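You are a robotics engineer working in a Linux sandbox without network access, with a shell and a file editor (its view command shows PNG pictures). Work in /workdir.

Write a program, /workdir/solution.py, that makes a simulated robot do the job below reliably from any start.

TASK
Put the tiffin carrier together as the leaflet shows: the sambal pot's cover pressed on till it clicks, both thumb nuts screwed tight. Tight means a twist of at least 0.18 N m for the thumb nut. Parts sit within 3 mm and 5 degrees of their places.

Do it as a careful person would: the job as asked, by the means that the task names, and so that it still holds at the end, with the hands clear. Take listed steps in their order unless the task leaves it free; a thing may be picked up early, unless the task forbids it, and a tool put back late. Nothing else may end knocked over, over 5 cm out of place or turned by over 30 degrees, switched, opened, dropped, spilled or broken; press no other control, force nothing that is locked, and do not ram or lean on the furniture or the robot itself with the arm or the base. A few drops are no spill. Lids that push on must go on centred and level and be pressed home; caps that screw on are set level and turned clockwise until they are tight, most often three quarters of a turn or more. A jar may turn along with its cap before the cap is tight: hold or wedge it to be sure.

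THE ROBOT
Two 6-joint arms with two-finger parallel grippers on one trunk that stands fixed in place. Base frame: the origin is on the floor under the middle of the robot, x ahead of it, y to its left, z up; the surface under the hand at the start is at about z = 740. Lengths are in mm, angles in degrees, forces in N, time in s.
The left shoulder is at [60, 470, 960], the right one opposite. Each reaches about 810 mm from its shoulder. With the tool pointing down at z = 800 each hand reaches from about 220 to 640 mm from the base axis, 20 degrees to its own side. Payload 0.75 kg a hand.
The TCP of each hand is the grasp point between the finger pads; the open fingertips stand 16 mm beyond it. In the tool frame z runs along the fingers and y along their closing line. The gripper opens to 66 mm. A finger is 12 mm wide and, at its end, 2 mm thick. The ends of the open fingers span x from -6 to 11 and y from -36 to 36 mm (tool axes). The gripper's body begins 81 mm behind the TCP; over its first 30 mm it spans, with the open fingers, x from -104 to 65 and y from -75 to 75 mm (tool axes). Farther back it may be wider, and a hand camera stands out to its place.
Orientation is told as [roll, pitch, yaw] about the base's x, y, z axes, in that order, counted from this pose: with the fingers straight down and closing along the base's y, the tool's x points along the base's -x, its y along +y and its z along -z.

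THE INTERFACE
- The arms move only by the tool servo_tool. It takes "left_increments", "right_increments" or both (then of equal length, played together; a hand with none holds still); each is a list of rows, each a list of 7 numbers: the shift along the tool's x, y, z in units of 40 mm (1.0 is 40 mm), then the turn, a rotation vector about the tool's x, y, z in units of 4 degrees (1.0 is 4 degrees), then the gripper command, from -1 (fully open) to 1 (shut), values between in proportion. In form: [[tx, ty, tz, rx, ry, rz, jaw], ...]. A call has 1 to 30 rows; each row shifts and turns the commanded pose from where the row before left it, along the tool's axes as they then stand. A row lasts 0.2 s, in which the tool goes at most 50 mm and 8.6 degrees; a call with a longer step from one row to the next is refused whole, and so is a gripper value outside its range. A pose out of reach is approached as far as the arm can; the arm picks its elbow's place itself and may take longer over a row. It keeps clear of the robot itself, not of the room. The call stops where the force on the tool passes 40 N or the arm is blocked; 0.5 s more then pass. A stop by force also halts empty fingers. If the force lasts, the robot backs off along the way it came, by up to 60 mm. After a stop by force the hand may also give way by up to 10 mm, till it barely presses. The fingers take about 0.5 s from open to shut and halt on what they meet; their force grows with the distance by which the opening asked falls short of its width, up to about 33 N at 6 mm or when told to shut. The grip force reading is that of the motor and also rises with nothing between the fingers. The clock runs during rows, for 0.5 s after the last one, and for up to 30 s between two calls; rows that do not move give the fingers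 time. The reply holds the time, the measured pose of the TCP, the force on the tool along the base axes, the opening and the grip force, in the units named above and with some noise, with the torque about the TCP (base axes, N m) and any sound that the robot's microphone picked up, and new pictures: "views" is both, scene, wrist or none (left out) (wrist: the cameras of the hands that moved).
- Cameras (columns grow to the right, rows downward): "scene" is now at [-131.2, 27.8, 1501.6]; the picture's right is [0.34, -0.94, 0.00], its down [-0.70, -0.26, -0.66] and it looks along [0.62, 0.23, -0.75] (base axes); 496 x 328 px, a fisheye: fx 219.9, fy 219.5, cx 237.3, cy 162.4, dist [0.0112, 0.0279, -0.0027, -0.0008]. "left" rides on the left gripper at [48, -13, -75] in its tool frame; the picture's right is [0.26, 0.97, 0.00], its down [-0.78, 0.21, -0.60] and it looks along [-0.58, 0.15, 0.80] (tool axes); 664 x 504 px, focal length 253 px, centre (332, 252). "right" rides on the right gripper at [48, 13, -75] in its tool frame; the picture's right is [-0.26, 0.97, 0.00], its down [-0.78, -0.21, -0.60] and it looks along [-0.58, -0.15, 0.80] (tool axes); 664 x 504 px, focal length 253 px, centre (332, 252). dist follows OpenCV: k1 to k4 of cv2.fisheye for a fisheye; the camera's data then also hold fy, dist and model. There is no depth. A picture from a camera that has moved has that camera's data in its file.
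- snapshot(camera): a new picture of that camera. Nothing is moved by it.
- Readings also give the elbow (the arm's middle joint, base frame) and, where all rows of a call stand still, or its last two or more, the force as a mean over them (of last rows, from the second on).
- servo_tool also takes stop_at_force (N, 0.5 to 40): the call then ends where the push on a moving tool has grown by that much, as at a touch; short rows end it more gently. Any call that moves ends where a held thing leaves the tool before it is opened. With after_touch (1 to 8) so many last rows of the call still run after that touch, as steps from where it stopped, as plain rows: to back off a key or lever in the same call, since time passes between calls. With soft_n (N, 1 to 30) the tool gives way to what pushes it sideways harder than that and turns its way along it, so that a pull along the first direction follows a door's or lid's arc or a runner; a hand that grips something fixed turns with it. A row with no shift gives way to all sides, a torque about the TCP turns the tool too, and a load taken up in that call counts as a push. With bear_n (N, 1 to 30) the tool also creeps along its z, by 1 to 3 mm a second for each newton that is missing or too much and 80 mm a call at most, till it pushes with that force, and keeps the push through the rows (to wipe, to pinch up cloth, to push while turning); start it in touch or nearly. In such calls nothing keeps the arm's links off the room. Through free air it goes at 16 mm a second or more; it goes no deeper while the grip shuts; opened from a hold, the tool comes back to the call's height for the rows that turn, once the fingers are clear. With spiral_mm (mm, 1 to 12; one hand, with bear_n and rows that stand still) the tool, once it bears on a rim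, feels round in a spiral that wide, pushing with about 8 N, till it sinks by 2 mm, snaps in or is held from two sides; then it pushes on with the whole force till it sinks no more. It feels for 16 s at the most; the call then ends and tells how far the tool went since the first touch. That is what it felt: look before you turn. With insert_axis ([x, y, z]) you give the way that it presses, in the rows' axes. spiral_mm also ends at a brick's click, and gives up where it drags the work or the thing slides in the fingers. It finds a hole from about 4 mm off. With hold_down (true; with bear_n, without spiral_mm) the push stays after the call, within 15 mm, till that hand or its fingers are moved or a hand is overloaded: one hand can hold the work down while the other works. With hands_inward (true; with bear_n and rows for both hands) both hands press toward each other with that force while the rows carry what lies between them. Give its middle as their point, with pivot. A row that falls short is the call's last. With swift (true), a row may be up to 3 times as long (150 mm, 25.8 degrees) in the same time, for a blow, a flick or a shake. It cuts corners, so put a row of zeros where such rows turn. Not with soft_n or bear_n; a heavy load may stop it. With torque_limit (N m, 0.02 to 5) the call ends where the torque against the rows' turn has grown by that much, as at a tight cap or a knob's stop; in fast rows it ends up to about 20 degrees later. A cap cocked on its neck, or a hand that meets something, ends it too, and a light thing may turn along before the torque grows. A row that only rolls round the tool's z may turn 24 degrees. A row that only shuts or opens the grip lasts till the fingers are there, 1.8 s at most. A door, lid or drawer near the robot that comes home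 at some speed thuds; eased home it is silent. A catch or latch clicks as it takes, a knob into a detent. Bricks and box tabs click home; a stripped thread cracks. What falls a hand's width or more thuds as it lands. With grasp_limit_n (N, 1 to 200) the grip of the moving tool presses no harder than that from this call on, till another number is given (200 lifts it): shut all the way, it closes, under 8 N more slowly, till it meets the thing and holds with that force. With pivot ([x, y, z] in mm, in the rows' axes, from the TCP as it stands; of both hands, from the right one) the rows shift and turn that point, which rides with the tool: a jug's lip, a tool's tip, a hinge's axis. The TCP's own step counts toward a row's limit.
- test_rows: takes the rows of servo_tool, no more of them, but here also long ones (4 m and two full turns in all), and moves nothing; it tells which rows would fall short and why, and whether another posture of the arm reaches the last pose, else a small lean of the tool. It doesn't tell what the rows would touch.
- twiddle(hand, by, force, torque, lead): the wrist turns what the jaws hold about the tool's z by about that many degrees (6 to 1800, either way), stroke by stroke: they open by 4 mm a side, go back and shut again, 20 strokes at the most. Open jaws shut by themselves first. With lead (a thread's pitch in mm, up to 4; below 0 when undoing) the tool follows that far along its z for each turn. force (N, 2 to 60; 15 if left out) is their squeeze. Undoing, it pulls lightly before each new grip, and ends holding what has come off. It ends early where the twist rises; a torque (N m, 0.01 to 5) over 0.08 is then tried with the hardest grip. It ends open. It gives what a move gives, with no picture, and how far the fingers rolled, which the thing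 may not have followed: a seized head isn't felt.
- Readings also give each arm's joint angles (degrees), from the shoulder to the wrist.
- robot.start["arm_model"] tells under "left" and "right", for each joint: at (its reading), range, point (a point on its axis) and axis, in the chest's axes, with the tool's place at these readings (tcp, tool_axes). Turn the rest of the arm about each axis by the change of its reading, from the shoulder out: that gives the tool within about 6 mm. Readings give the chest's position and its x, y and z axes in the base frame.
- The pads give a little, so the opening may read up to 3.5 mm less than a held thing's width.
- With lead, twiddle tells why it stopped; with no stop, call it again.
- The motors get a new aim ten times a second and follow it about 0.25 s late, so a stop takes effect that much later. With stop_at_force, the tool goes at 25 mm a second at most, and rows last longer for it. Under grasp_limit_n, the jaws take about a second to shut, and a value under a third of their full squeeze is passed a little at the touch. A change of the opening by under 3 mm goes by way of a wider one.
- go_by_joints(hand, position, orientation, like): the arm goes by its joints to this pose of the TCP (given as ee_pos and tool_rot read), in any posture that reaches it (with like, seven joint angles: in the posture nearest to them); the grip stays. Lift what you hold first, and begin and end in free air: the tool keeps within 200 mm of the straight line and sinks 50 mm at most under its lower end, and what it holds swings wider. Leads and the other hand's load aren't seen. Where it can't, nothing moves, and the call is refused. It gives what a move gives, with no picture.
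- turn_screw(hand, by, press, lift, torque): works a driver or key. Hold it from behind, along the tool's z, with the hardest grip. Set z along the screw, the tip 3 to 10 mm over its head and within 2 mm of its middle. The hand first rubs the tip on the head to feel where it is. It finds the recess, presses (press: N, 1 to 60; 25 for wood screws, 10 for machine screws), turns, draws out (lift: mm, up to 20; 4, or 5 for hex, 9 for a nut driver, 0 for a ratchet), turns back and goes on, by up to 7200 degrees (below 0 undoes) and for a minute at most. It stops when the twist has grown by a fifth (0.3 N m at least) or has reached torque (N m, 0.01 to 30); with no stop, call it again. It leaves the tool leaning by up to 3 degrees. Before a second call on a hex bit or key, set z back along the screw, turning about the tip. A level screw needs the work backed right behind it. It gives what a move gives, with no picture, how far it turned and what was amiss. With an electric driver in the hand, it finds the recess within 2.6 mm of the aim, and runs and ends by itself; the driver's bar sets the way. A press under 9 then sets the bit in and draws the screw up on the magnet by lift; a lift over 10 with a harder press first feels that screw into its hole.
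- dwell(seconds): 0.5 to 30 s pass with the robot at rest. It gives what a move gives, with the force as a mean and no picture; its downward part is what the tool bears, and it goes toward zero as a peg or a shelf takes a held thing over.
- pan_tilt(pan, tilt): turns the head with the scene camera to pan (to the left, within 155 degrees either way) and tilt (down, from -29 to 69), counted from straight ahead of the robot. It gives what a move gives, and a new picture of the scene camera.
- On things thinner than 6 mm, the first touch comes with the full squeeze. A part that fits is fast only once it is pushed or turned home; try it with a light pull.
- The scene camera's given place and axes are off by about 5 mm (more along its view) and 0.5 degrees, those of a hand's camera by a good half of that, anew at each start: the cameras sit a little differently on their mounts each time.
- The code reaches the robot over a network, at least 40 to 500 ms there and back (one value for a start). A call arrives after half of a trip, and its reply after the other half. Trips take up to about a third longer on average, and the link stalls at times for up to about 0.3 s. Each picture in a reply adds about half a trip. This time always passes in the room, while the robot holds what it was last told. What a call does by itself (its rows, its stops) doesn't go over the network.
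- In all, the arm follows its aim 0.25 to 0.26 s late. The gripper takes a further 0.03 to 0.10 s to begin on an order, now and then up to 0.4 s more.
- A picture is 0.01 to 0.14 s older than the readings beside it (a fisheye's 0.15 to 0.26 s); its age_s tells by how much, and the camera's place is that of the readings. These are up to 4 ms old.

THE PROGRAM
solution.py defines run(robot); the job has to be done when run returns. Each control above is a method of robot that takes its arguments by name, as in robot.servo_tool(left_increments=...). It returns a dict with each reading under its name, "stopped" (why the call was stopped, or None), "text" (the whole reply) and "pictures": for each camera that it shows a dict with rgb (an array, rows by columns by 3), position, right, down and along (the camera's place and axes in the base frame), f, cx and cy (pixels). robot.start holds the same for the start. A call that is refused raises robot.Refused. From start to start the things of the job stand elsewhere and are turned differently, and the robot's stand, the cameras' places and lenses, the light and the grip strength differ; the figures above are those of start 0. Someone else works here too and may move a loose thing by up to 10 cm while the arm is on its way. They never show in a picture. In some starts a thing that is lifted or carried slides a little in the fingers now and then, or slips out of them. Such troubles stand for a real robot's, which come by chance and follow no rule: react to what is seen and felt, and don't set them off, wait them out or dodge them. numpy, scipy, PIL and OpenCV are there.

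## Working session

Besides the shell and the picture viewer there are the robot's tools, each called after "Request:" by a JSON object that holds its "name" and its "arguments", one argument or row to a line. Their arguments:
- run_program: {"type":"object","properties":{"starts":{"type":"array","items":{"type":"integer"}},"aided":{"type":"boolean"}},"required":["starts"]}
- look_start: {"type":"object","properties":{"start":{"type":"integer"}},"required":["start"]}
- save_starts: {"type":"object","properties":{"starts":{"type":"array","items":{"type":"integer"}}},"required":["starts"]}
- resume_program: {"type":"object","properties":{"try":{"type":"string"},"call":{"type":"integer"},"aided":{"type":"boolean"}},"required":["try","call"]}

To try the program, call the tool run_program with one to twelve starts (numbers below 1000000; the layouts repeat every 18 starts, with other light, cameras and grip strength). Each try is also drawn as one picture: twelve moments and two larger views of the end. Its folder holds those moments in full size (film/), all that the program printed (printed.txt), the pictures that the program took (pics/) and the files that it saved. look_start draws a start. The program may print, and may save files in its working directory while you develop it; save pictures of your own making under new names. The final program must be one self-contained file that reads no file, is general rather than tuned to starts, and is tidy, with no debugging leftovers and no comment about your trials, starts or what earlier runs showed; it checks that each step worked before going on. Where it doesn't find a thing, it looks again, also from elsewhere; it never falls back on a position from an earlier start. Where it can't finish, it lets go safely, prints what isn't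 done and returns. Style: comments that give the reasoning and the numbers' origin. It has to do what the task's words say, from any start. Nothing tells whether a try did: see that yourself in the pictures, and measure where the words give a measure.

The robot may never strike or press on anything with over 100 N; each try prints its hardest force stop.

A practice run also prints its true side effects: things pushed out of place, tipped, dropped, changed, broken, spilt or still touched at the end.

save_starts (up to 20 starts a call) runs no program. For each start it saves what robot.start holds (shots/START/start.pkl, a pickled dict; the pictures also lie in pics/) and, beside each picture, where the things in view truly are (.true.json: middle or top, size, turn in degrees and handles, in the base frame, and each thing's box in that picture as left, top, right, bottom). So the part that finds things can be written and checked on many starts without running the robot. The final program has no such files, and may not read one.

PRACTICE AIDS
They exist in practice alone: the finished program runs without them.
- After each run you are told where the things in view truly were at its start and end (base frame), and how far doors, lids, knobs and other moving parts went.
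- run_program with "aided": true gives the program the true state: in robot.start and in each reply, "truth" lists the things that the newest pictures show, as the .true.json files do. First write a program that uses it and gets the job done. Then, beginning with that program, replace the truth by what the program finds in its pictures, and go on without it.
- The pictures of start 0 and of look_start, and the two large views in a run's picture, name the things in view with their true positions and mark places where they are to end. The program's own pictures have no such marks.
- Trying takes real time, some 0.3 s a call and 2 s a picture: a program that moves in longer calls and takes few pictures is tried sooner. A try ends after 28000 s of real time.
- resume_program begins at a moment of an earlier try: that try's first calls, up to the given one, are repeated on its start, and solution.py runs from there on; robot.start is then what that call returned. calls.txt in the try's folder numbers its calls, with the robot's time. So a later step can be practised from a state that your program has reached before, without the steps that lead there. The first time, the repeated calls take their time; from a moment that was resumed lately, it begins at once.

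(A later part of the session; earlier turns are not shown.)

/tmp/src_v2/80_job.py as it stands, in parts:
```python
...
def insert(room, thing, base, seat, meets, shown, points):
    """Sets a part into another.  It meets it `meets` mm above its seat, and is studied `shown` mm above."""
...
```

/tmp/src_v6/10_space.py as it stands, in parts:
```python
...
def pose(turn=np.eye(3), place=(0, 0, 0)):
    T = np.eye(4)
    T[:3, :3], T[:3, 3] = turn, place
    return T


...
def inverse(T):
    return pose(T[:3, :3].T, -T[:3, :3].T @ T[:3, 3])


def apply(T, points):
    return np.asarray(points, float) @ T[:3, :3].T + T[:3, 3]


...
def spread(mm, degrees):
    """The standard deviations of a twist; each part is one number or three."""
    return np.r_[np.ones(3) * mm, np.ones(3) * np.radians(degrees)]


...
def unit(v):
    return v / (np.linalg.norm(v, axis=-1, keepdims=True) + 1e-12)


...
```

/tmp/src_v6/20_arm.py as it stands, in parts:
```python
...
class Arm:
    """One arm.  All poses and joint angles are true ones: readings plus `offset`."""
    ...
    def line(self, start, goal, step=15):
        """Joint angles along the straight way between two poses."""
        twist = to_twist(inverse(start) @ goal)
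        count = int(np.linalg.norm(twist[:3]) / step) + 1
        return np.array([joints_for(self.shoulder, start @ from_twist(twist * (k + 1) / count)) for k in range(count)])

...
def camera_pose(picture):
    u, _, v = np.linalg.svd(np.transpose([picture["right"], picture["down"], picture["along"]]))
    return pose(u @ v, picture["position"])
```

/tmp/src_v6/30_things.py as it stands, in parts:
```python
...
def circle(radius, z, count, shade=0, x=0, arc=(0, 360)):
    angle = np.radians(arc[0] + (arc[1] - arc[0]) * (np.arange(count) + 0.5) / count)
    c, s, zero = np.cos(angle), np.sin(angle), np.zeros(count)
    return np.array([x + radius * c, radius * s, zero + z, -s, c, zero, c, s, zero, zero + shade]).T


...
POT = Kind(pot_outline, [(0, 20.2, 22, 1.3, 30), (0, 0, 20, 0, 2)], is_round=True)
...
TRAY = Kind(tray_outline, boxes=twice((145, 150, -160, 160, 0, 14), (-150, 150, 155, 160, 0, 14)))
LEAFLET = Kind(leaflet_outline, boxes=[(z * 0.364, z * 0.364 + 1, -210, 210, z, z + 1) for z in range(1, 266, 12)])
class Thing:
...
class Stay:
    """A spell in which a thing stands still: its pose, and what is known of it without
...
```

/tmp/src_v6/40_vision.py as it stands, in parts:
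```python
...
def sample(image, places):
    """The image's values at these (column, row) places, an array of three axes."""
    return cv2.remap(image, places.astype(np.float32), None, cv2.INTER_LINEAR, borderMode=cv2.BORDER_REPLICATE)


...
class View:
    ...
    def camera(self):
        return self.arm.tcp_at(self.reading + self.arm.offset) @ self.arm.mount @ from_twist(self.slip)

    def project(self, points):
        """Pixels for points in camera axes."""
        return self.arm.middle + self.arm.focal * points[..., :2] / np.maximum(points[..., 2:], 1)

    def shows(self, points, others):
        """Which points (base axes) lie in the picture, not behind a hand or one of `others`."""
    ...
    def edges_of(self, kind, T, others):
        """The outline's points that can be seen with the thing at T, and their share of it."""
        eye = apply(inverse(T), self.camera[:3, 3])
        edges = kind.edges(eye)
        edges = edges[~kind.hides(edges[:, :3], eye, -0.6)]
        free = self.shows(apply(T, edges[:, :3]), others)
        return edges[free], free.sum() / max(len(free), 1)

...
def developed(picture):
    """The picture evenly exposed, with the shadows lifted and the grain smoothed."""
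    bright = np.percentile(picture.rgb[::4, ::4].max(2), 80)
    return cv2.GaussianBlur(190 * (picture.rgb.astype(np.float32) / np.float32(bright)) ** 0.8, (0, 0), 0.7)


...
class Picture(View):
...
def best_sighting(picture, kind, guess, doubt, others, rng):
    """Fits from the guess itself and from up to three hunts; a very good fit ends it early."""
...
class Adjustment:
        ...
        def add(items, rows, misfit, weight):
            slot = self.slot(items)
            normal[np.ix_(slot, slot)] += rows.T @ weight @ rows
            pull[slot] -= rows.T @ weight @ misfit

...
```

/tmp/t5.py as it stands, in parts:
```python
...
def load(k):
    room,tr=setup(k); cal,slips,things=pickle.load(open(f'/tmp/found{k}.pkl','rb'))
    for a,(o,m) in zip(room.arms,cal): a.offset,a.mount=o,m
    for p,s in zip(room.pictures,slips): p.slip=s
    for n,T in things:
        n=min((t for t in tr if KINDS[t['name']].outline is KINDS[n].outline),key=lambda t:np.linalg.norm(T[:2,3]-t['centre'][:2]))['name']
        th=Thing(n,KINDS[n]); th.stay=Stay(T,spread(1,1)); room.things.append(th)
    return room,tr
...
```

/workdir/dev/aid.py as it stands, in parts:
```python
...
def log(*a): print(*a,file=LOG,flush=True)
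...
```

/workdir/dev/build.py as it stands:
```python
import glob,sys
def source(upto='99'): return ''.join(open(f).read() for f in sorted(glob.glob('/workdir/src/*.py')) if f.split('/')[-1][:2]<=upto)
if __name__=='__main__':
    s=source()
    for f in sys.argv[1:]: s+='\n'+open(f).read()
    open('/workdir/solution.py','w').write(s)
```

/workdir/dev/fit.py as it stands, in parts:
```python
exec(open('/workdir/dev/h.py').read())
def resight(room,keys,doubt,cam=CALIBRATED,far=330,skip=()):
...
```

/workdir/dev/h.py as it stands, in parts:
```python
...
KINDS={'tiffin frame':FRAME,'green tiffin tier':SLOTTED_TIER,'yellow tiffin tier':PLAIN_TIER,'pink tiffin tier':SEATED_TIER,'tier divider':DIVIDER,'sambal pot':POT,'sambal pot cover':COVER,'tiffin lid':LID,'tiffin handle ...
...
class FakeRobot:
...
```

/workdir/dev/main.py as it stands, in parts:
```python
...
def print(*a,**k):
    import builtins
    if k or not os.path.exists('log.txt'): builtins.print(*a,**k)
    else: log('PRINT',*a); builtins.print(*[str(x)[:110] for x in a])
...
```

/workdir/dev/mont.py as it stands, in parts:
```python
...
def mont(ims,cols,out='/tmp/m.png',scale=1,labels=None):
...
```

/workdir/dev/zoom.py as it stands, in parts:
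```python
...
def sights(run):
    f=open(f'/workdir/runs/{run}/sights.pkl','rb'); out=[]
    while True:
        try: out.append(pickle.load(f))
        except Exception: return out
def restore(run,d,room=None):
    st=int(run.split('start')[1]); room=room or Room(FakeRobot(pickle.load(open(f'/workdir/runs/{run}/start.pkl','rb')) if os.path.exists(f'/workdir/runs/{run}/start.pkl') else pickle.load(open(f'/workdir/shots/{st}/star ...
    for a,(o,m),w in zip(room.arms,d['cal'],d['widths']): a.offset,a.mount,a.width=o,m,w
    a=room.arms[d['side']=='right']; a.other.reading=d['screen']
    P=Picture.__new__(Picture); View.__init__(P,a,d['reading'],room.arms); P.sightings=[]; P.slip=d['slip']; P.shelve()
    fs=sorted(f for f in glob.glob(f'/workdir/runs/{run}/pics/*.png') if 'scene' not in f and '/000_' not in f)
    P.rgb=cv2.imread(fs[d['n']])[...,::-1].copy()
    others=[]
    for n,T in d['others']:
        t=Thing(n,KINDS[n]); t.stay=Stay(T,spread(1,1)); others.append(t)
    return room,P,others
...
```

```bash
cd /workdir; echo == 34;  sed -n '646,823p' runs/022_start34/log.txt | grep -v -E "^   (look|view|stroke|place)" | cut -c1-220; echo == 21; sed -n '580,606p' runs/022_start21/log.txt | cut -c1-200
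```

```text
== 34
search thumb nut
search thumb nut
SURVEY 315.0 
  green tiffin tier true [377.0, 31.0, 770.0] yaw 31.0 tilt 0 | est [374.2  30.3 769.7] yaw 30.2 tilt 0.1 
  yellow tiffin tier true [377.0, 31.0, 816.0] yaw -149.0 tilt 0 | est [373.6  31.8 816.1] yaw 30.3 tilt 0.1 
  pink tiffin tier true [378.0, 30.0, 862.0] yaw 32.0 tilt 0 | est [374.4  31.6 861.7] yaw -149.4 tilt 0.2 
  tiffin lid true [378.0, 31.0, 894.0] yaw 31.0 tilt 0 | est [374.4  32.1 893.4] yaw -149.9 tilt 0.9 
  tiffin frame true [378.0, 30.0, 824.0] yaw -149.0 tilt 0 | est [373.9  31.2 824.1] yaw 30.3 tilt 0.1 
  tiffin handle true [378.0, 31.0, 918.0] yaw -149.0 tilt 0 | est [374.3  31.6 918.4] yaw 30.5 tilt 0.1 
  tier divider true [378.0, 29.0, 768.0] yaw -149.0 tilt 0 | est [374.2  30.3 766.8] yaw -59.6 tilt 0.1 
  sambal pot true [378.0, 31.0, 857.0] yaw -68.0 tilt 0 | est [375.   31.1 857. ] yaw 30.7 tilt 0.1 
  sambal pot cover true [377.0, 31.0, 870.0] yaw 155.0 tilt 0 | est [373.8  32.1 869.6] yaw 90.7 tilt 0.4 
  thumb nut true [503.0, 158.0, 748.0] yaw 43.0 tilt 0 | est [498.7 159.3 747.9] yaw -7.9 tilt 0.1 
  thumb nut true [652.0, 120.0, 748.0] yaw -151.0 tilt 0 | est [647.7 120.9 747.8] yaw -4.5 tilt 0.1 
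  tray true [533.0, -249.0, 745.0] yaw -96.0 tilt 0 | est [ 525.  -247.5  747. ] yaw -6.0 tilt 0.0 
  tray true [550.0, 350.0, 747.0] yaw -90.0 tilt 0 | est [542.5 350.  747. ] yaw 0.0 tilt 0.0 
  leaflet true [831.0, 129.0, 873.0] yaw -87.0 tilt 0 | est [732.5 125.  873. ] yaw 3.0 tilt 0.0
fetch thumb nut left [ 0.  0. 11.] 0.0
  measured blur 0.79 true [503.0, 158.0, 748.0] yaw 43.0 tilt 0 | est [498.8 158.8 747.9] yaw -97.9 tilt 0.1
pick thumb nut left miss [-0.47  0.08  0.76 -0.09 -0.14  0.08] [-35.  52. -25.   0.  63.  63.]
   width 24.4 30.1
  measured blur 0.81 true [499.0, 162.0, 806.0] yaw 42.0 tilt 1 | est [495.4 161.7 805.9] yaw -97.9 tilt 1.5
   settled [-0.01  0.16 -1.21  0.07  0.3   0.01]
   entered [-0.48  1.05 -0.11  0.54  0.5   0.02]
   ARM [-0.13 -1.15  0.11]
   settled [-0.15 -0.23  1.61  0.22 -0.08 -0.11]
   entered [ 0.78 -0.32  2.26  0.17 -0.18 -0.11]
   ARM [-0.5   0.68 -2.26]
  measured blur 0.60 true [437.0, 66.0, 914.0] yaw 170.0 tilt 1 | est [433.2  66.7 913.9] yaw 31.2 tilt 0.6 true [378.0, 31.0, 894.0] yaw 31.0 tilt 0 | est [374.2  32.3 893.7] yaw -148.3 tilt 0.7
   SEEN [ 0.07 -0.71 -2.98]
   lower [-0.99  0.75  0.38  0.33  0.04 -0.06] [10.6, -10.9, 6.0] 24.4
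   NUT at [ 0.45 -1.15 -0.38] [-47.  43. -40.  -0.  86. -79.] true [437.0, 66.0, 912.0] yaw 170.0 tilt 0 | est [433.7  66.5 912.1] yaw 31.6 tilt 0.3
   centred [-0.04  0.8  -1.18  0.37  0.13  0.08] true [436.0, 66.0, 912.0] yaw 170.0 tilt 0 | est [432.9  67.  912.4] yaw 31.5 tilt 0.3
  measured blur 0.41 true [438.0, 70.0, 907.0] yaw 174.0 tilt 0 | est [434.1  70.3 907. ] yaw 30.7 tilt 0.8 true [378.0, 35.0, 824.0] yaw -150.0 tilt 0 | est [374.1  35.2 824.2] yaw 30.4 tilt 0.1
SEAT thumb nut [ 0.41 -0.07 -0.49  0.8  -0.24  0.23] true [438.0, 70.0, 907.0] yaw 174.0 tilt 0 | est [434.1  70.3 907. ] yaw 30.7 tilt 0.8
DONE starting the first nut 1443.5
CALL 650 cpu 269 228 MB
aside thumb nut [490. 270. 744.] left
  measured blur 0.89 true [652.0, 120.0, 748.0] yaw -151.0 tilt 0 | est [648.1 120.8 747.9] yaw -19.5 tilt 0.1
pick thumb nut left miss [-0.93 -0.04  0.91 -0.09  0.45 -0.12] [-34.  59. -29.  28.  21. -37.]
   width 24.6 30.2
  measured blur 0.94 true [648.0, 122.0, 803.0] yaw -152.0 tilt 2 | est [644.7 122.4 803.1] yaw -19.9 tilt 2.1
  measured blur 0.93 true [494.0, 271.0, 781.0] yaw 138.0 tilt 0 | est [490.4 270.9 781. ] yaw -89.7 tilt 0.4
   lower [ -0.48  -0.39 -14.44  -0.01   0.05  -0.26] [-1.5, 0.6, 2.4] 24.6
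   lower [-3.93  2.86 -9.82  1.12  0.57 -0.35] [-10.1, 3.1, 15.6] 24.6
   lower [-5.05  3.25 -9.85  1.34  0.93  0.01] [-8.0, 1.3, 14.1] 24.6
   lower [-5.6   3.76 -9.69  1.54  0.93 -0.39] [-7.5, 2.0, 18.4] 24.6
   lower [-5.87  3.82 -9.43  1.31  0.42 -0.41] [-4.7, 3.3, 17.4] 24.6
TROUBLE starting the second nut 1494.0 Traceback (most recent call last):
== 21
   view left blur 0.61 -> 0.59 moves
   look 111 left pink tiffin tier match 0.63 share 0.71 [ 0.39  0.34 -0.89  0.01  0.17 -0.05] sd 1.2
   look 111 left sambal pot match 0.53 share 0.58 [ 0.17 -0.9   1.   -0.13  0.37  0.01] sd 0.9
   look 111 left sambal pot match 0.52 share 0.59 [-0.26 -1.26  0.83 -0.01  0.47  0.  ] sd 0.9
   look 111 left sambal pot cover match 0.81 share 0.57 [ 0.67 -0.26  0.92  0.08 -1.02  0.01] sd 0.6
   view left blur 0.61 -> 0.57 moves
   look 112 left pink tiffin tier match 0.55 share 0.71 [ 0.19 -0.08 -0.01 -0.07 -0.04 -0.21] sd 1.1
   look 112 left pink tiffin tier match 0.55 share 0.71 [ 0.6   0.13 -0.21 -0.09 -0.13 -0.39] sd 1.1
   look 112 left sambal pot match 0.47 share 0.55 [ 0.63 -1.11 -0.84  0.98 -0.35  0.02] sd 0.9
   look 112 left sambal pot match 0.48 share 0.61 [ 0.92 -1.43 -0.58  0.89 -2.6   0.02] sd 0.9
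   look 112 left sambal pot cover match 0.86 share 0.58 [ 0.25 -0.28  1.11  0.08 -0.45 -0.  ] sd 0.6
   view left blur 0.61 -> 0.56 moves
   look 113 left pink tiffin tier match 0.60 share 0.73 [ 0.51  0.09  0.03 -0.05 -0.1  -0.2 ] sd 1.0
   look 113 left sambal pot match 0.53 share 0.78 [ 0.35 -1.31  0.71 -0.83  0.33  0.01] sd 0.9
   look 113 left sambal pot match 0.53 share 0.78 [ 0.62 -1.26  0.86 -0.9   0.37 -0.21] sd 0.9
   look 113 left sambal pot cover match 0.77 share 0.58 [ 0.71 -0.37  0.93 -0.18 -0.11  0.03] sd 0.6
   view left blur 0.61 -> 0.57 moves
   look 114 left pink tiffin tier match 0.59 share 0.71 [-0.12  0.01 -0.25  0.02  0.1  -0.1 ] sd 1.0
   look 114 left sambal pot match 0.52 share 0.75 [ 0.2  -0.81  0.59 -0.42  0.4   0.01] sd 0.9
   look 114 left sambal pot match 0.54 share 0.75 [ 0.34 -0.77  0.66 -0.42  0.42  0.04] sd 0.9
   look 114 left sambal pot cover match 0.91 share 0.59 [ 0.36 -0.11  1.39 -0.08 -0.26  0.01] sd 0.5
   view left blur 0.62 -> 0.54 moves
   look 115 left pink tiffin tier match 0.60 share 0.72 [-0.27 -0.06  0.64  0.2   0.03  0.01] sd 0.9
   look 115 left sambal pot match 0.54 share 0.65 [-0.   -0.93  0.22 -0.23  0.38  0.01] sd 0.9
   look 115 left sambal pot match 0.54 share 0.65 [-0.62 -1.3  -0.05 -0.3   0.54 -0.  ] sd 0.9
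   look 115 left sambal pot cover match 0.86 share 0.59 [ 0.86 -0.49  1.27 -0.01 -0.45  0.02] sd 0.5
TROUBLE closing the sambal pot 855.2 Traceback (most recent call last):
```

```bash
cd /workdir; grep -n -E "look .* sambal pot match" runs/022_start21/log.txt | awk '{print $3,$4,$8,$10}' | tr '\n' ';' | cut -c1-1500; python3 - <<'E'
import sys; sys.path.insert(0,'dev')
from mont import *
ims=[cv2.imread(f'runs/022_start21/look{n:03d}.jpg')[...,::-1] for n in (109,111,113,115)]
mont(ims,2,scale=.75,labels=(109,111,113,115))
E
```

```text
13 right 0.95 1.00;6 left 0.51 1.00;6 left 0.52 1.00;11 right 0.79 1.00;4 left 0.47 1.00;4 left 0.51 1.00;86 right 0.96 0.91;87 right 0.88 1.00;88 right 0.75 0.89;89 right 0.84 0.89;90 right 0.95 0.91;91 right 0.89 1.00;92 right 0.83 1.00;93 right 0.81 0.88;94 right 0.54 0.90;94 right 0.56 0.90;95 left 0.55 0.73;95 left 0.59 0.73;96 right 0.63 0.80;97 right 0.82 0.95;98 left 0.71 0.84;102 left 0.62 0.41;103 left 0.44 0.63;103 left 0.50 0.62;104 right 0.00 0.00;104 right 0.00 0.00;105 left 0.51 0.49;105 left 0.50 0.48;106 left 0.45 0.44;106 left 0.48 0.46;107 left 0.54 0.57;107 left 0.51 0.55;108 left 0.53 0.53;108 left 0.54 0.54;109 left 0.59 0.37;110 left 0.53 0.66;110 left 0.52 0.66;111 left 0.53 0.58;111 left 0.52 0.59;112 left 0.47 0.55;112 left 0.48 0.61;113 left 0.53 0.78;113 left 0.53 0.78;114 left 0.52 0.75;114 left 0.54 0.75;115 left 0.54 0.65;115 left 0.54 0.65;134 left 0.48 0.52;134 left 0.53 0.51;135 left 0.53 0.58;135 left 0.53 0.58;136 left 0.61 0.56;137 left 0.57 0.59;138 right 0.00 0.00;138 right 0.00 0.00;139 left 0.58 0.58;140 left 0.50 0.57;140 left 0.53 0.63;
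```

View /tmp/m.png

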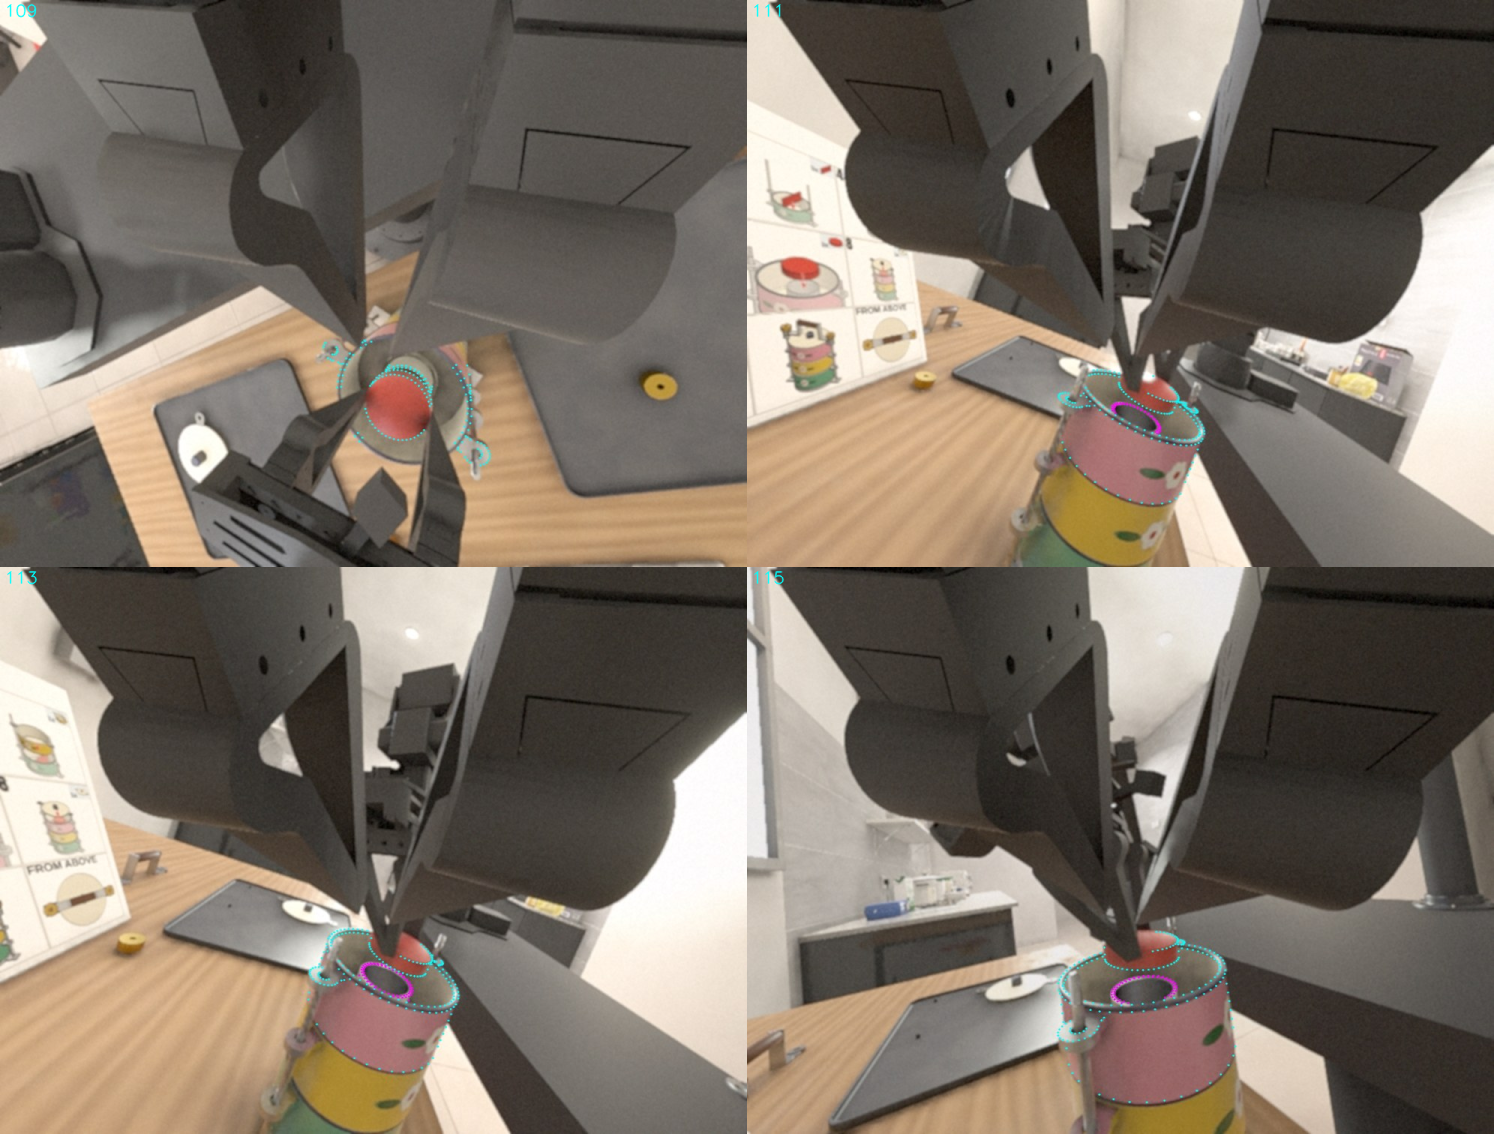

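```bash
cd /workdir; cat dev/h.py; ls runs/022_start21/pics | sed -n '225,240p'
```

```text
"""dev harness"""
import sys,pickle,time,glob,os; sys.path.insert(0,'/workdir/dev')
import build; exec(build.source(os.environ.get('UPTO','99')))
log=print; keep=record=lambda *a:None
from mont import mont,plot
np.set_printoptions(precision=2, suppress=True, linewidth=170)
KINDS={'tiffin frame':FRAME,'green tiffin tier':SLOTTED_TIER,'yellow tiffin tier':PLAIN_TIER,'pink tiffin tier':SEATED_TIER,'tier divider':DIVIDER,'sambal pot':POT,'sambal pot cover':COVER,'tiffin lid':LID,'tiffin handle':HANDLE,'thumb nut':NUT,'black tier tray':TRAY,'black lid tray':TRAY,'tiffin leaflet':LEAFLET}
def truepose(t):
    n=t['name']; y=t['yaw']+(90 if n in('tier divider','black tier tray','black lid tray','tiffin leaflet') else 0)
    T=shift(*t['centre'][:2],t['centre'][2]-t['size'][2]/2 if t['tilt'] else t['foot_top_z'][0])@about(2,y)
    return T@shift(-96.5) if n=='tiffin leaflet' else T
class FakeRobot:
    def __init__(s,start): s.start=start
def loadsurvey(run):
    L=pickle.load(open(f'/workdir/runs/{run}/log.pkl','rb')); R=FakeRobot(L['start']); arms=[Arm(R,s) for s in('left','right')]; pics=[]; truth={}
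    for s in L['shots']:
        a=arms[s['side']=='right']; a.width=s['width']; pics.append(Picture(a,s['pic'],[]))
        for t in s['truth']: truth[(t['name'],tuple(np.round(np.array(t['centre'])/20)))]=t
    return arms,pics,list(truth.values())
def overlay(pic,items,others=(),size=400,pad=10,full=False,flip=True):
    U=[]
    for kind,T in items:
        e,_=pic.edges_of(kind,T,others); U.append(pic.project(apply(inverse(pic.camera)@T,e[:,:3])))
    u=np.vstack(U)
    if full or len(u)<3: lo,hi=np.array([0,0]),pic.arm.size
    else: lo=np.maximum(u.min(0).astype(int)-pad,0); hi=np.minimum(u.max(0).astype(int)+pad,pic.arm.size)
    S=size/(hi-lo).max(); im=cv2.resize((255*(pic.rgb[lo[1]:hi[1],lo[0]:hi[0]]/255.)**.7).astype(np.uint8),None,fx=S,fy=S,interpolation=cv2.INTER_CUBIC)
    for x in (u-lo+.5)*S-.5: cv2.circle(im,tuple(int(v) for v in np.round(x*16)),14,(255,0,255),-1,cv2.LINE_AA,4)
    return im[::-1,::-1] if flip else im
def loadroom(run,name='room.pkl'):
    D=pickle.load(open(f'/workdir/runs/{run}/{name}','rb')); room=Room(FakeRobot(D['start']))
    for a,(o,m) in zip(room.arms,D['cal']): a.offset,a.mount=o,m
    for n,T in D['things']:
        th=Thing(n,KINDS[n]); th.stay=Stay(T,spread(1,1)); room.things.append(th)
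    for p in D['pics']:
        a=room.arms[p['side']=='right']; o=a.other; a.width=p['width'] if p['tag']!='hand' else 66; o.width=p['width']; o.reading=p['screens'][0][1]
        P=Picture.__new__(Picture); View.__init__(P,a,p['reading'],room.arms); P.rgb=p['rgb']; P.sightings=[]; P.slip=p['slip']; P.tag=p['tag']; P.shelve(); room.pictures.append(P)
    return room
def named(room,key): return [t for t in room.things if t.name.endswith(key)]
def crop(pic,th,size=400,pad=8,dots=True):
    u=pic.project(apply(inverse(pic.camera)@th.pose,th.kind.points))
    lo=np.maximum(u.min(0).astype(int)-pad,0); hi=np.minimum(u.max(0).astype(int)+pad,pic.arm.size)
    S=size/(hi-lo).max(); im=cv2.resize((255*(pic.rgb[lo[1]:hi[1],lo[0]:hi[0]]/255.)**.6).astype(np.uint8),None,fx=S,fy=S,interpolation=cv2.INTER_CUBIC)
    if dots:
        e,_=pic.edges_of(th.kind,th.pose,[]); u=pic.project(apply(inverse(pic.camera)@th.pose,e[:,:3]))
        for x in (u-lo+.5)*S-.5: cv2.circle(im,tuple(int(v) for v in np.round(x*16)),16,(0,255,255),-1,cv2.LINE_AA,4)
    return im[::-1,::-1]
def wire(im,pic,T,body,S=1,col=(0,255,255)):
    for c in body.corners:
        P=apply(inverse(pic.camera)@T,c)
        for i in range(8):
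            for b in (1,2,4):
                if not i&b:
                    L=P[i]+(P[i|b]-P[i])*np.linspace(0,1,12)[:,None]; L=L[L[:,2]>5]
                    if len(L)>1: cv2.polylines(im,[np.round(((pic.project(L)+.5)*S-.5)*16).astype(np.int32)],False,col,1,cv2.LINE_AA,4)
420_right.json
420_right.png
423_right.json
423_right.png
426_right.json
426_right.png
431_right.json
431_right.png
439_right.json
439_right.png
441_left.json
441_left.png
447_right.json
447_right.png
454_right.json
454_right.png
```

```bash
cd /workdir; cat > /tmp/ms.py <<'E'
import re,glob,collections,numpy as np,sys
R={}
for f in sorted(glob.glob('/workdir/runs/02[12]*/log.txt')):
    best={}
    for l in open(f):
        m=re.match(r'   look (\d+) (\w+) (.*) match ([\d.]+) share ([\d.]+)',l)
        if m and float(m[5])>.3 and int(m[1])>13: best[m[1],m[2],m[3]]=max(best.get((m[1],m[2],m[3]),0),float(m[4]))
    R[f]=best
names=sorted({k[2] for b in R.values() for k in b})
print(' '*20,*[n.replace('tiffin ','').replace('sambal ','')[:9].rjust(9) for n in names])
for f,b in R.items():
    for side in('left','right'):
        print(f.split('/')[-2].ljust(13),side.ljust(6),*[(('%.2f/%d'%(np.median(v),sum(x<=.55 for x in v))) if v else '-').rjust(9) for n in names for v in [[x for k,x in b.items() if k[1]==side and k[2]==n]]])
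E
python3 /tmp/ms.py
```

```text
                     green tie pink tier       pot pot cover thumb nut tier divi     frame    handle       lid yellow ti
021_start10   left      0.88/0    0.81/0    0.74/2    0.95/0    0.89/0    0.88/0    0.83/0         -    0.81/0    0.90/0
021_start10   right     0.79/0    0.76/0    0.62/3    0.91/0    0.85/0    0.75/0    0.66/2    0.76/0    0.84/0    0.81/0
021_start11   left      0.85/0    0.72/2    0.68/1    0.80/0    0.79/0    0.96/0    0.75/0    0.86/0    0.84/0    0.87/0
021_start11   right     0.85/0    0.85/0    0.80/0    0.87/0    0.82/0    0.91/1    0.76/0    0.80/0    0.85/1    0.84/0
021_start12   left      0.88/0    0.80/0    0.70/0    0.91/0         -    0.97/0    0.79/0         -    0.81/0    0.86/0
021_start12   right     0.85/0    0.77/5    0.84/1    0.93/0         -    0.76/0    0.78/0         -    0.85/0    0.83/0
021_start13   left      0.84/0    0.68/1    0.70/4    0.88/0    0.85/0    0.82/0    0.79/0    0.78/0    0.75/0    0.81/0
021_start13   right     0.79/0    0.85/0    0.55/4    0.92/0    0.78/1    0.76/1    0.71/0    0.90/0    0.82/0    0.91/0
021_start14   left      0.83/2    0.67/1    0.57/8    0.90/0    0.78/4    0.90/0    0.70/0    0.77/0    0.78/0    0.79/0
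021_start14   right     0.82/2    0.80/0    0.70/1    0.93/0    0.81/1    0.83/1    0.83/0    0.94/0    0.83/0    0.84/0
021_start15   left      0.90/0    0.81/0    0.82/0    0.87/0    0.95/0    0.96/0    0.84/0         -    0.88/0    0.90/0
021_start15   right     0.83/0    0.81/0    0.50/6    0.90/0         -    0.89/0    0.85/0    0.74/0    0.87/0    0.92/1
021_start16   left      0.81/0    0.72/0    0.63/4    0.82/0         -    0.89/0    0.72/0         -         -    0.81/0
021_start16   right     0.78/0    0.78/0    0.49/9    0.86/0         -    0.75/1    0.68/1         -    0.86/0    0.81/0
021_start17   left      0.88/0    0.81/0    0.82/0    0.95/0    0.82/0    0.97/0    0.83/0    0.85/0    0.85/1    0.85/0
021_start17   right     0.72/1    0.79/0    0.84/3    0.83/0    0.82/0    0.61/4    0.69/1    0.74/0    0.79/0    0.77/0
021_start2    left      0.86/1    0.79/0    0.69/0    0.79/0    0.79/0    0.92/0    0.74/0    0.85/0    0.75/0    0.78/0
021_start2    right     0.73/2    0.76/1    0.54/4    0.85/0    0.82/0    0.78/0    0.69/0    0.86/0    0.85/0    0.77/0
021_start4    left      0.87/0    0.80/1    0.65/2    0.77/0    1.00/0    0.96/0    0.81/0         -    0.69/0    0.88/0
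021_start4    right     0.85/0    0.85/0    0.66/2    0.91/0    0.87/0    0.90/0    0.86/0         -    0.98/0    0.86/0
021_start5    left      0.86/0    0.80/0    0.76/0    0.84/0    0.88/0    0.93/0    0.83/0    0.68/0         -    0.87/0
021_start5    right     0.74/1    0.78/0    0.64/0    0.88/0    0.92/0    0.89/0    0.73/0    0.74/0    0.89/0    0.83/1
021_start9    left      0.82/2    0.70/1    0.81/0         -    0.86/0    0.90/0    0.85/0         -    0.78/0    0.80/0
021_start9    right     0.79/5    0.85/1         -    0.88/0    0.91/0    0.74/0    0.85/0    0.88/0    0.93/0    0.81/0
022_start18   left      0.86/0    0.80/0    0.73/0    0.93/0    0.81/1    0.95/0    0.80/0    0.86/0    0.88/0    0.88/0
022_start18   right     0.78/0    0.77/0    0.61/0    0.91/0    0.78/3    0.88/0    0.76/0    0.84/0    0.81/1    0.82/0
022_start19   left      0.90/0    0.78/0    0.71/1    0.88/0    0.85/0    0.96/0    0.78/0    0.82/0    0.84/0    0.87/0
022_start19   right     0.89/0    0.84/0    0.60/1    0.96/0    0.82/0    0.87/0    0.86/0    0.89/0    0.85/0    0.90/0
022_start21   left      0.81/0    0.64/3   0.54/14    0.83/0    0.82/2    0.86/1    0.69/0    0.75/1    0.83/0    0.80/0
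022_start21   right     0.89/0    0.85/0    0.83/0    0.91/0    0.82/0    0.78/0    0.77/0    0.89/0    0.78/0    0.91/1
022_start22   left      0.88/0    0.79/1    0.75/0    0.80/0    0.91/0    0.94/0    0.82/0   0.34/14    0.92/0    0.81/0
022_start22   right     0.74/1    0.75/0    0.48/6    0.86/0    0.83/0    0.84/0    0.74/0   0.30/24    0.83/0    0.77/1
022_start23   left      0.87/0    0.80/0    0.63/0    0.91/0    0.77/2    0.93/0    0.74/0    0.84/0    0.83/0    0.87/0
022_start23   right     0.79/2    0.79/0    0.56/0    0.94/0    0.84/0    0.75/1    0.76/0    0.82/0    0.86/0    0.81/0
022_start24   left      0.84/0    0.69/8    0.63/4    0.86/0    0.84/2    0.90/0    0.74/0    0.82/1    0.81/1    0.83/0
022_start24   right     0.83/0    0.84/2    0.61/1    0.88/0    0.83/0    0.83/1    0.79/0    0.86/0    0.84/1    0.91/0
022_start25   left      0.89/0    0.69/1    0.68/0    0.84/0    0.78/6    0.88/0    0.73/0    0.71/0    0.72/1    0.77/0
022_start25   right     0.80/1    0.83/0    0.77/0    0.89/0    0.84/0    0.92/1    0.73/0    0.85/0    0.82/0    0.90/0
022_start27   left      0.86/4    0.75/0    0.73/0    0.82/0    0.84/0    0.92/0    0.81/0    0.90/0    0.88/0    0.88/0
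022_start27   right     0.83/4    0.81/0    0.59/2    0.90/0    0.84/0    0.80/0    0.80/0    0.89/0    0.85/0    0.88/2
022_start28   left      0.86/0    0.77/0    0.64/2    0.91/0    0.76/5    0.93/0    0.75/0    0.85/0    0.79/0    0.84/0
022_start28   right     0.86/0    0.88/0    0.59/0    0.94/0    0.86/0    0.92/0    0.78/0    0.85/0    0.87/0    0.91/1
022_start30   left      0.88/0    0.75/0    0.77/1    0.82/0    0.86/1    0.94/0    0.80/0    0.88/0    0.88/0    0.84/0
022_start30   right     0.89/0    0.76/0    0.87/2    0.93/0    0.81/0    0.84/0    0.77/1    0.85/0    0.80/0    0.86/1
022_start33   left      0.85/0    0.73/1    0.61/0    0.83/0   0.69/13    0.89/0    0.69/2    0.77/0    0.77/0    0.80/1
022_start33   right     0.81/0    0.80/0    0.55/4    0.93/0    0.81/1    0.88/0    0.79/0    0.77/0    0.81/0    0.87/0
022_start34   left      0.88/0    0.82/0    0.76/0    0.89/0    0.89/2    0.95/0    0.80/0    0.86/0    0.86/0    0.85/1
022_start34   right     0.84/1    0.86/0    0.57/1    0.93/0    0.84/4    0.91/0    0.72/0    0.80/0    0.87/0    0.90/0
```

```bash
cd /workdir; cat > dev/replay.py <<'E'
"""replay of recorded sightings"""
exec(open('/workdir/dev/h.py').read())
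import json
KINDS.update(tray=TRAY,leaflet=LEAFLET)
def records(run,want):
    f=open(f'/workdir/runs/{run}/sights.pkl','rb'); seen=set()
    st=int(run.split('start')[1])
    files=[p for p in sorted(glob.glob(f'/workdir/runs/{run}/pics/*.png'),key=lambda p:int(p.split('/')[-1].split('_')[0])) if not p.split('/')[-1].startswith('000')]
    start=pickle.load(open(f'/workdir/shots/{st%18}/start.pkl','rb'))
    for side in('left','right'):
        j=json.load(open(f'/workdir/runs/{run}/pics/000_{side}.json')); start['pictures'][side]['f']=j.get('f',j.get('fx')); start['pictures'][side]['rgb']=cv2.imread(f'/workdir/runs/{run}/pics/000_{side}.png'); start['pictures'][side].update(cx=j['cx'],cy=j['cy'])
    while True:
        try: r=pickle.load(f)
        except Exception: return
        if not want(r) or (r['n'],r['name']) in seen or r['n']>=len(files): continue
        seen.add((r['n'],r['name']))
        R=FakeRobot(start); arms=[Arm(R,s) for s in('left','right')]
        for a,(o,m),w in zip(arms,r['cal'],r['widths']): a.offset,a.mount,a.width=o,m,w
        a=arms[r['side']=='right']; arms[r['side']!='right'].reading=r['screen']; assert r['side'] in files[r['n']]
        P=Picture(a,dict(start['pictures'][a.side],rgb=cv2.imread(files[r['n']])[...,::-1].copy()),arms); P.reading,P.slip=r['reading'],r['slip']
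        others=[]
        for n,T in r['others']: t=Thing(n,KINDS[n]); t.stay=Stay(T,spread(1,1)); others.append(t)
        yield r,P,others
def zoom(P,kind,T,others,hits=None,size=300,pad=8):
    u=P.project(apply(inverse(P.camera)@T,kind.points)); lo=np.maximum(u.min(0).astype(int)-pad,0); hi=np.minimum(u.max(0).astype(int)+pad,P.arm.size)
    S=size/(hi-lo).max(); im=cv2.resize(np.clip(developed(P),0,255).astype(np.uint8)[lo[1]:hi[1],lo[0]:hi[0]],None,fx=S,fy=S,interpolation=cv2.INTER_CUBIC); raw=im.copy()
    e,_=P.edges_of(kind,T,others); u=P.project(apply(inverse(P.camera)@T,e[:,:3]))
    for k,x in enumerate((u-lo+.5)*S-.5): cv2.circle(im,tuple(int(v) for v in np.round(x*16)),22,(0,255,255) if hits is None or len(hits)!=len(u) or hits[k] else (255,0,255),-1,cv2.LINE_AA,4)
    return np.vstack([raw[::-1,::-1],im[::-1,::-1]])
E
cat runs/022_start21/pics/000_left.json | tr -d ' \n' | cut -c1-400; echo
cat > /tmp/p1.py <<'E'
exec(open('/workdir/dev/replay.py').read())
ims=[];lab=[]; rng=np.random.default_rng(0)
for run in ('022_start21','022_start22','021_start16','021_start15','021_start14'):
    k=0
    for r,P,o in records(run,lambda r:r['name']=='sambal pot'):
        s=best_sighting(P,POT,r['T'],r['doubt'],o,rng)
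        if .1<s.match<.56 and s.share>.4:
            k+=1
            if k%3==1 and k<9: ims.append(zoom(P,POT,s.pose,o,s.hits,240)); lab.append('%s %d %.2f'%(run[-2:],r['n'],s.match))
mont(ims[:12],6,labels=lab)
E
python3 /tmp/p1.py
```

```text
{"position":[292.1,84.0,1118.2],"right":[-0.2534,0.9671,0.023],"down":[0.7853,0.1917,0.5887],"along":[0.565,0.1672,-0.808],"f":252.8,"cx":332.0,"cy":252.0,"age_s":0.033}
```

View /tmp/m.png

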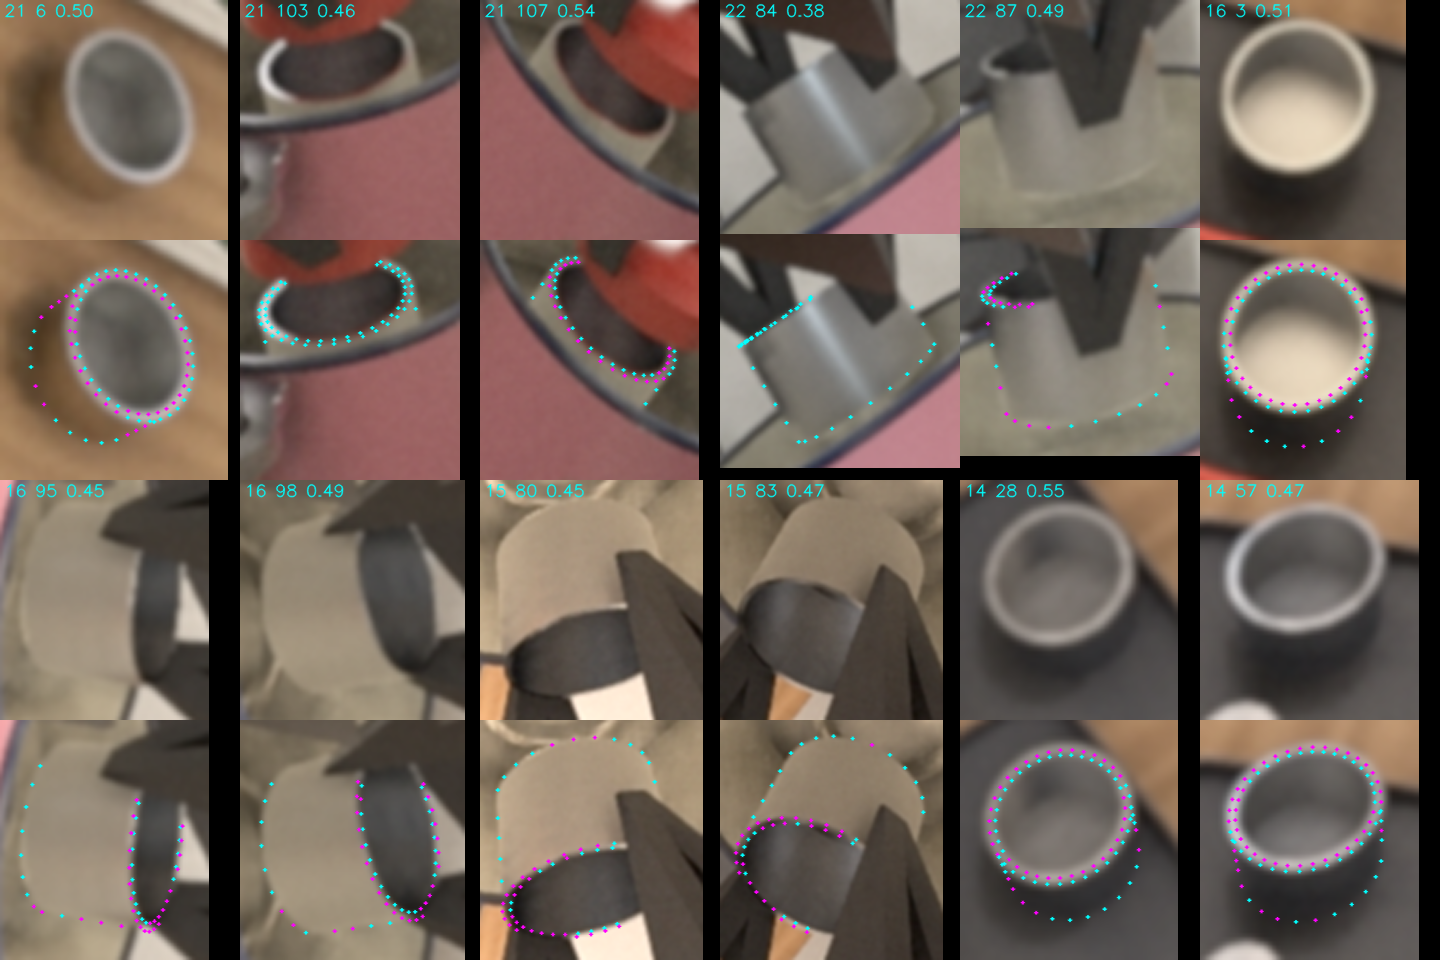

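```bash
cd /workdir; cat > /tmp/p2.py <<'E'
exec(open('/workdir/dev/h.py').read())
import json
LAY=pickle.load(open('/tmp/layouts.pkl','rb'))
ims=[];lab=[]
for st in range(18):
    s=pickle.load(open(f'/workdir/shots/{st}/start.pkl','rb')); p=s['pictures']['scene']
    X,Y=np.meshgrid(np.arange(1000,-100,-4.),np.arange(1000,200,-4.),indexing='ij')
    P=np.stack([X,Y,X*0+740],-1).reshape(-1,3); L=apply(inverse(camera_pose(p)),P)
    K=np.array([[p['f'],0,p['cx']-.5],[0,p.get('fy',p['f']),p['cy']-.5],[0,0,1]])
    u=cv2.fisheye.projectPoints(L[:,None],np.zeros(3),np.zeros(3),K,np.array(p['dist'],float))[0].reshape(*X.shape,2).astype(np.float32)
    im=cv2.remap(np.asarray(p['rgb']),u,None,cv2.INTER_CUBIC); im=(255*(im/255.)**.6).astype(np.uint8)
    for y in(500,600,700,800,900): cv2.line(im,(int((1000-y)/4),255),(int((1000-y)/4),274),(255,255,0) if y==600 else (0,255,0))
    cv2.line(im,(96,0),(96,274),(255,0,255))
    tr=[t['centre'][1] for t in LAY[st] if 'tray' in t['name']]
    ims.append(im); lab.append('%d %s'%(st,[int(t) for t in tr]))
mont(ims,6,labels=lab,scale=1.2)
E
python3 /tmp/p2.py
```

```text
(no output)
```

View /tmp/m.png

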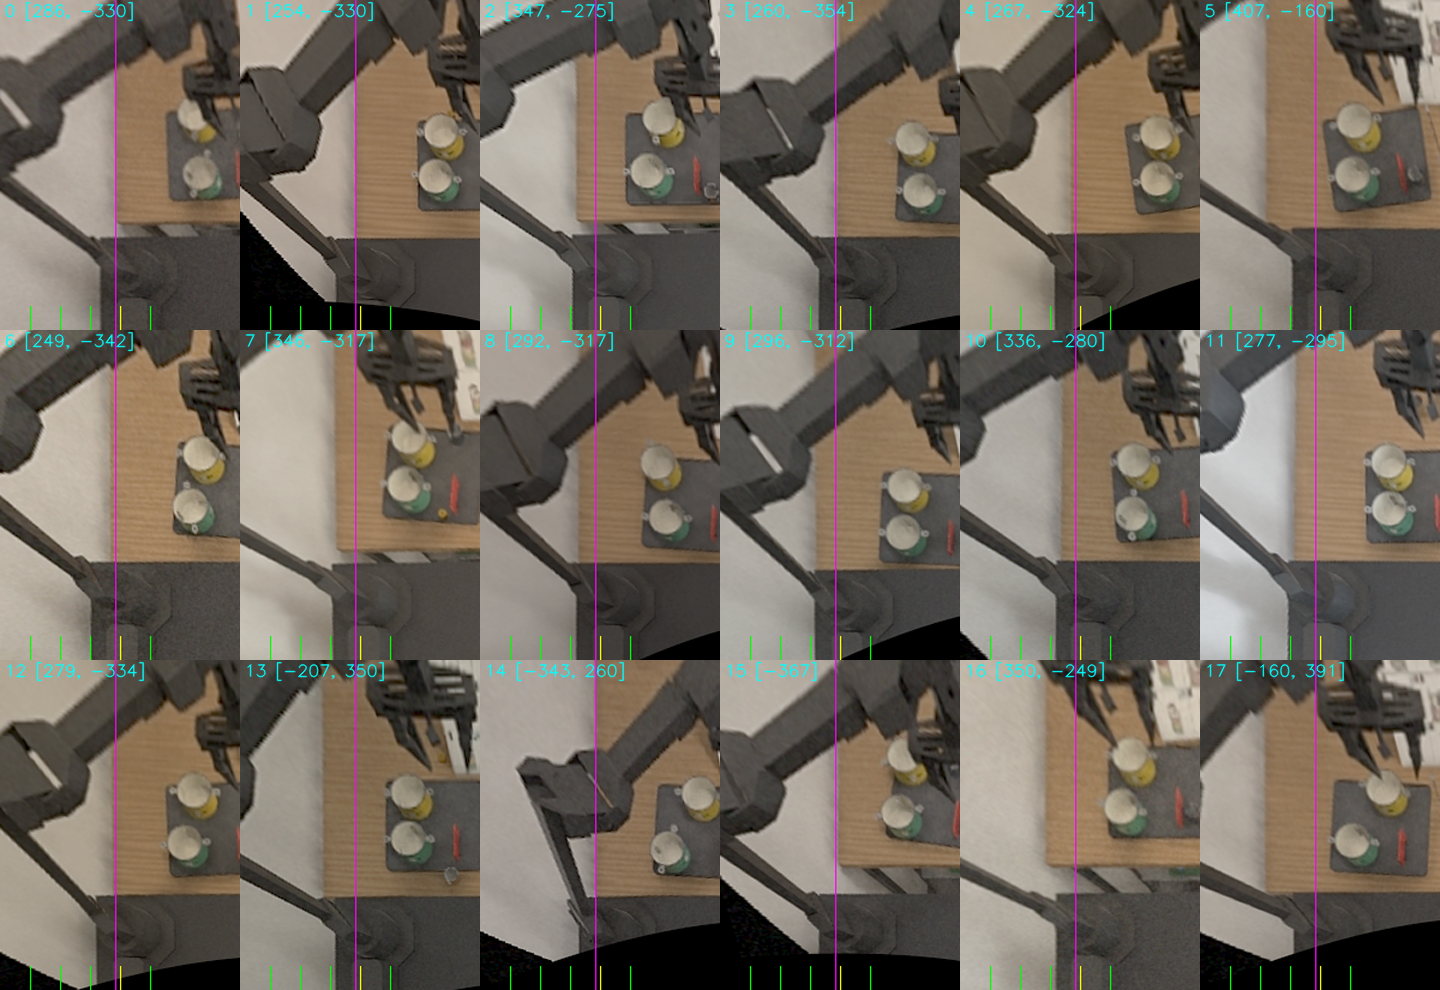

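```bash
cd /workdir; cat > /tmp/p3.py <<'E'
exec(open('/workdir/dev/replay.py').read())
ims=[];lab=[]
for run,n0 in (('022_start28',130),('022_start34',110),('022_start22',120),('022_start19',120),('022_start24',150),('022_start33',130)):
    done=set(); stacks=[[],[]]
    def want(r):
        if r['n']<n0 or r['n'] in done or len(done)>45: return False
        done.add(r['n']); return True
    G=np.stack(np.meshgrid(np.arange(170,-170,-1.),np.arange(180,-180,-1.),indexing='ij'),-1); G=np.dstack([G,G[...,:1]*0+4])
    for r,P,o in records(run,want):
        for k,t in enumerate(sorted([t for t in o if t.kind is TRAY],key=lambda t:-t.pose[1,3])):
            W=apply(t.pose,G); L=apply(inverse(P.camera),W); im=sample(np.float32(developed(P)),P.project(L))
            ok=cv2.resize(np.uint8(P.shows(W[::4,::4].reshape(-1,3),[x for x in o if x.kind is not TRAY]).reshape(W[::4,::4].shape[:2])),G.shape[1::-1],interpolation=0)>0
            ray=unit(W-P.camera[:3,3]); w=ok*np.clip(-ray[...,2],0,1)**4/np.linalg.norm(L,axis=2)**4
            stacks[k].append((im,w))
    for k in (0,1):
        w=np.array([s[1] for s in stacks[k]]); im=np.array([s[0] for s in stacks[k]]); b=w.argmax(0)
        m=np.take_along_axis(im,b[None,...,None],0)[0]
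        ims.append(np.clip(m*1.4,0,255).astype(np.uint8)); lab.append(run[-2:]+' '+'LR'[k])
mont(ims,4,labels=lab)
E
python3 /tmp/p3.py
```

```text
(no output)
```

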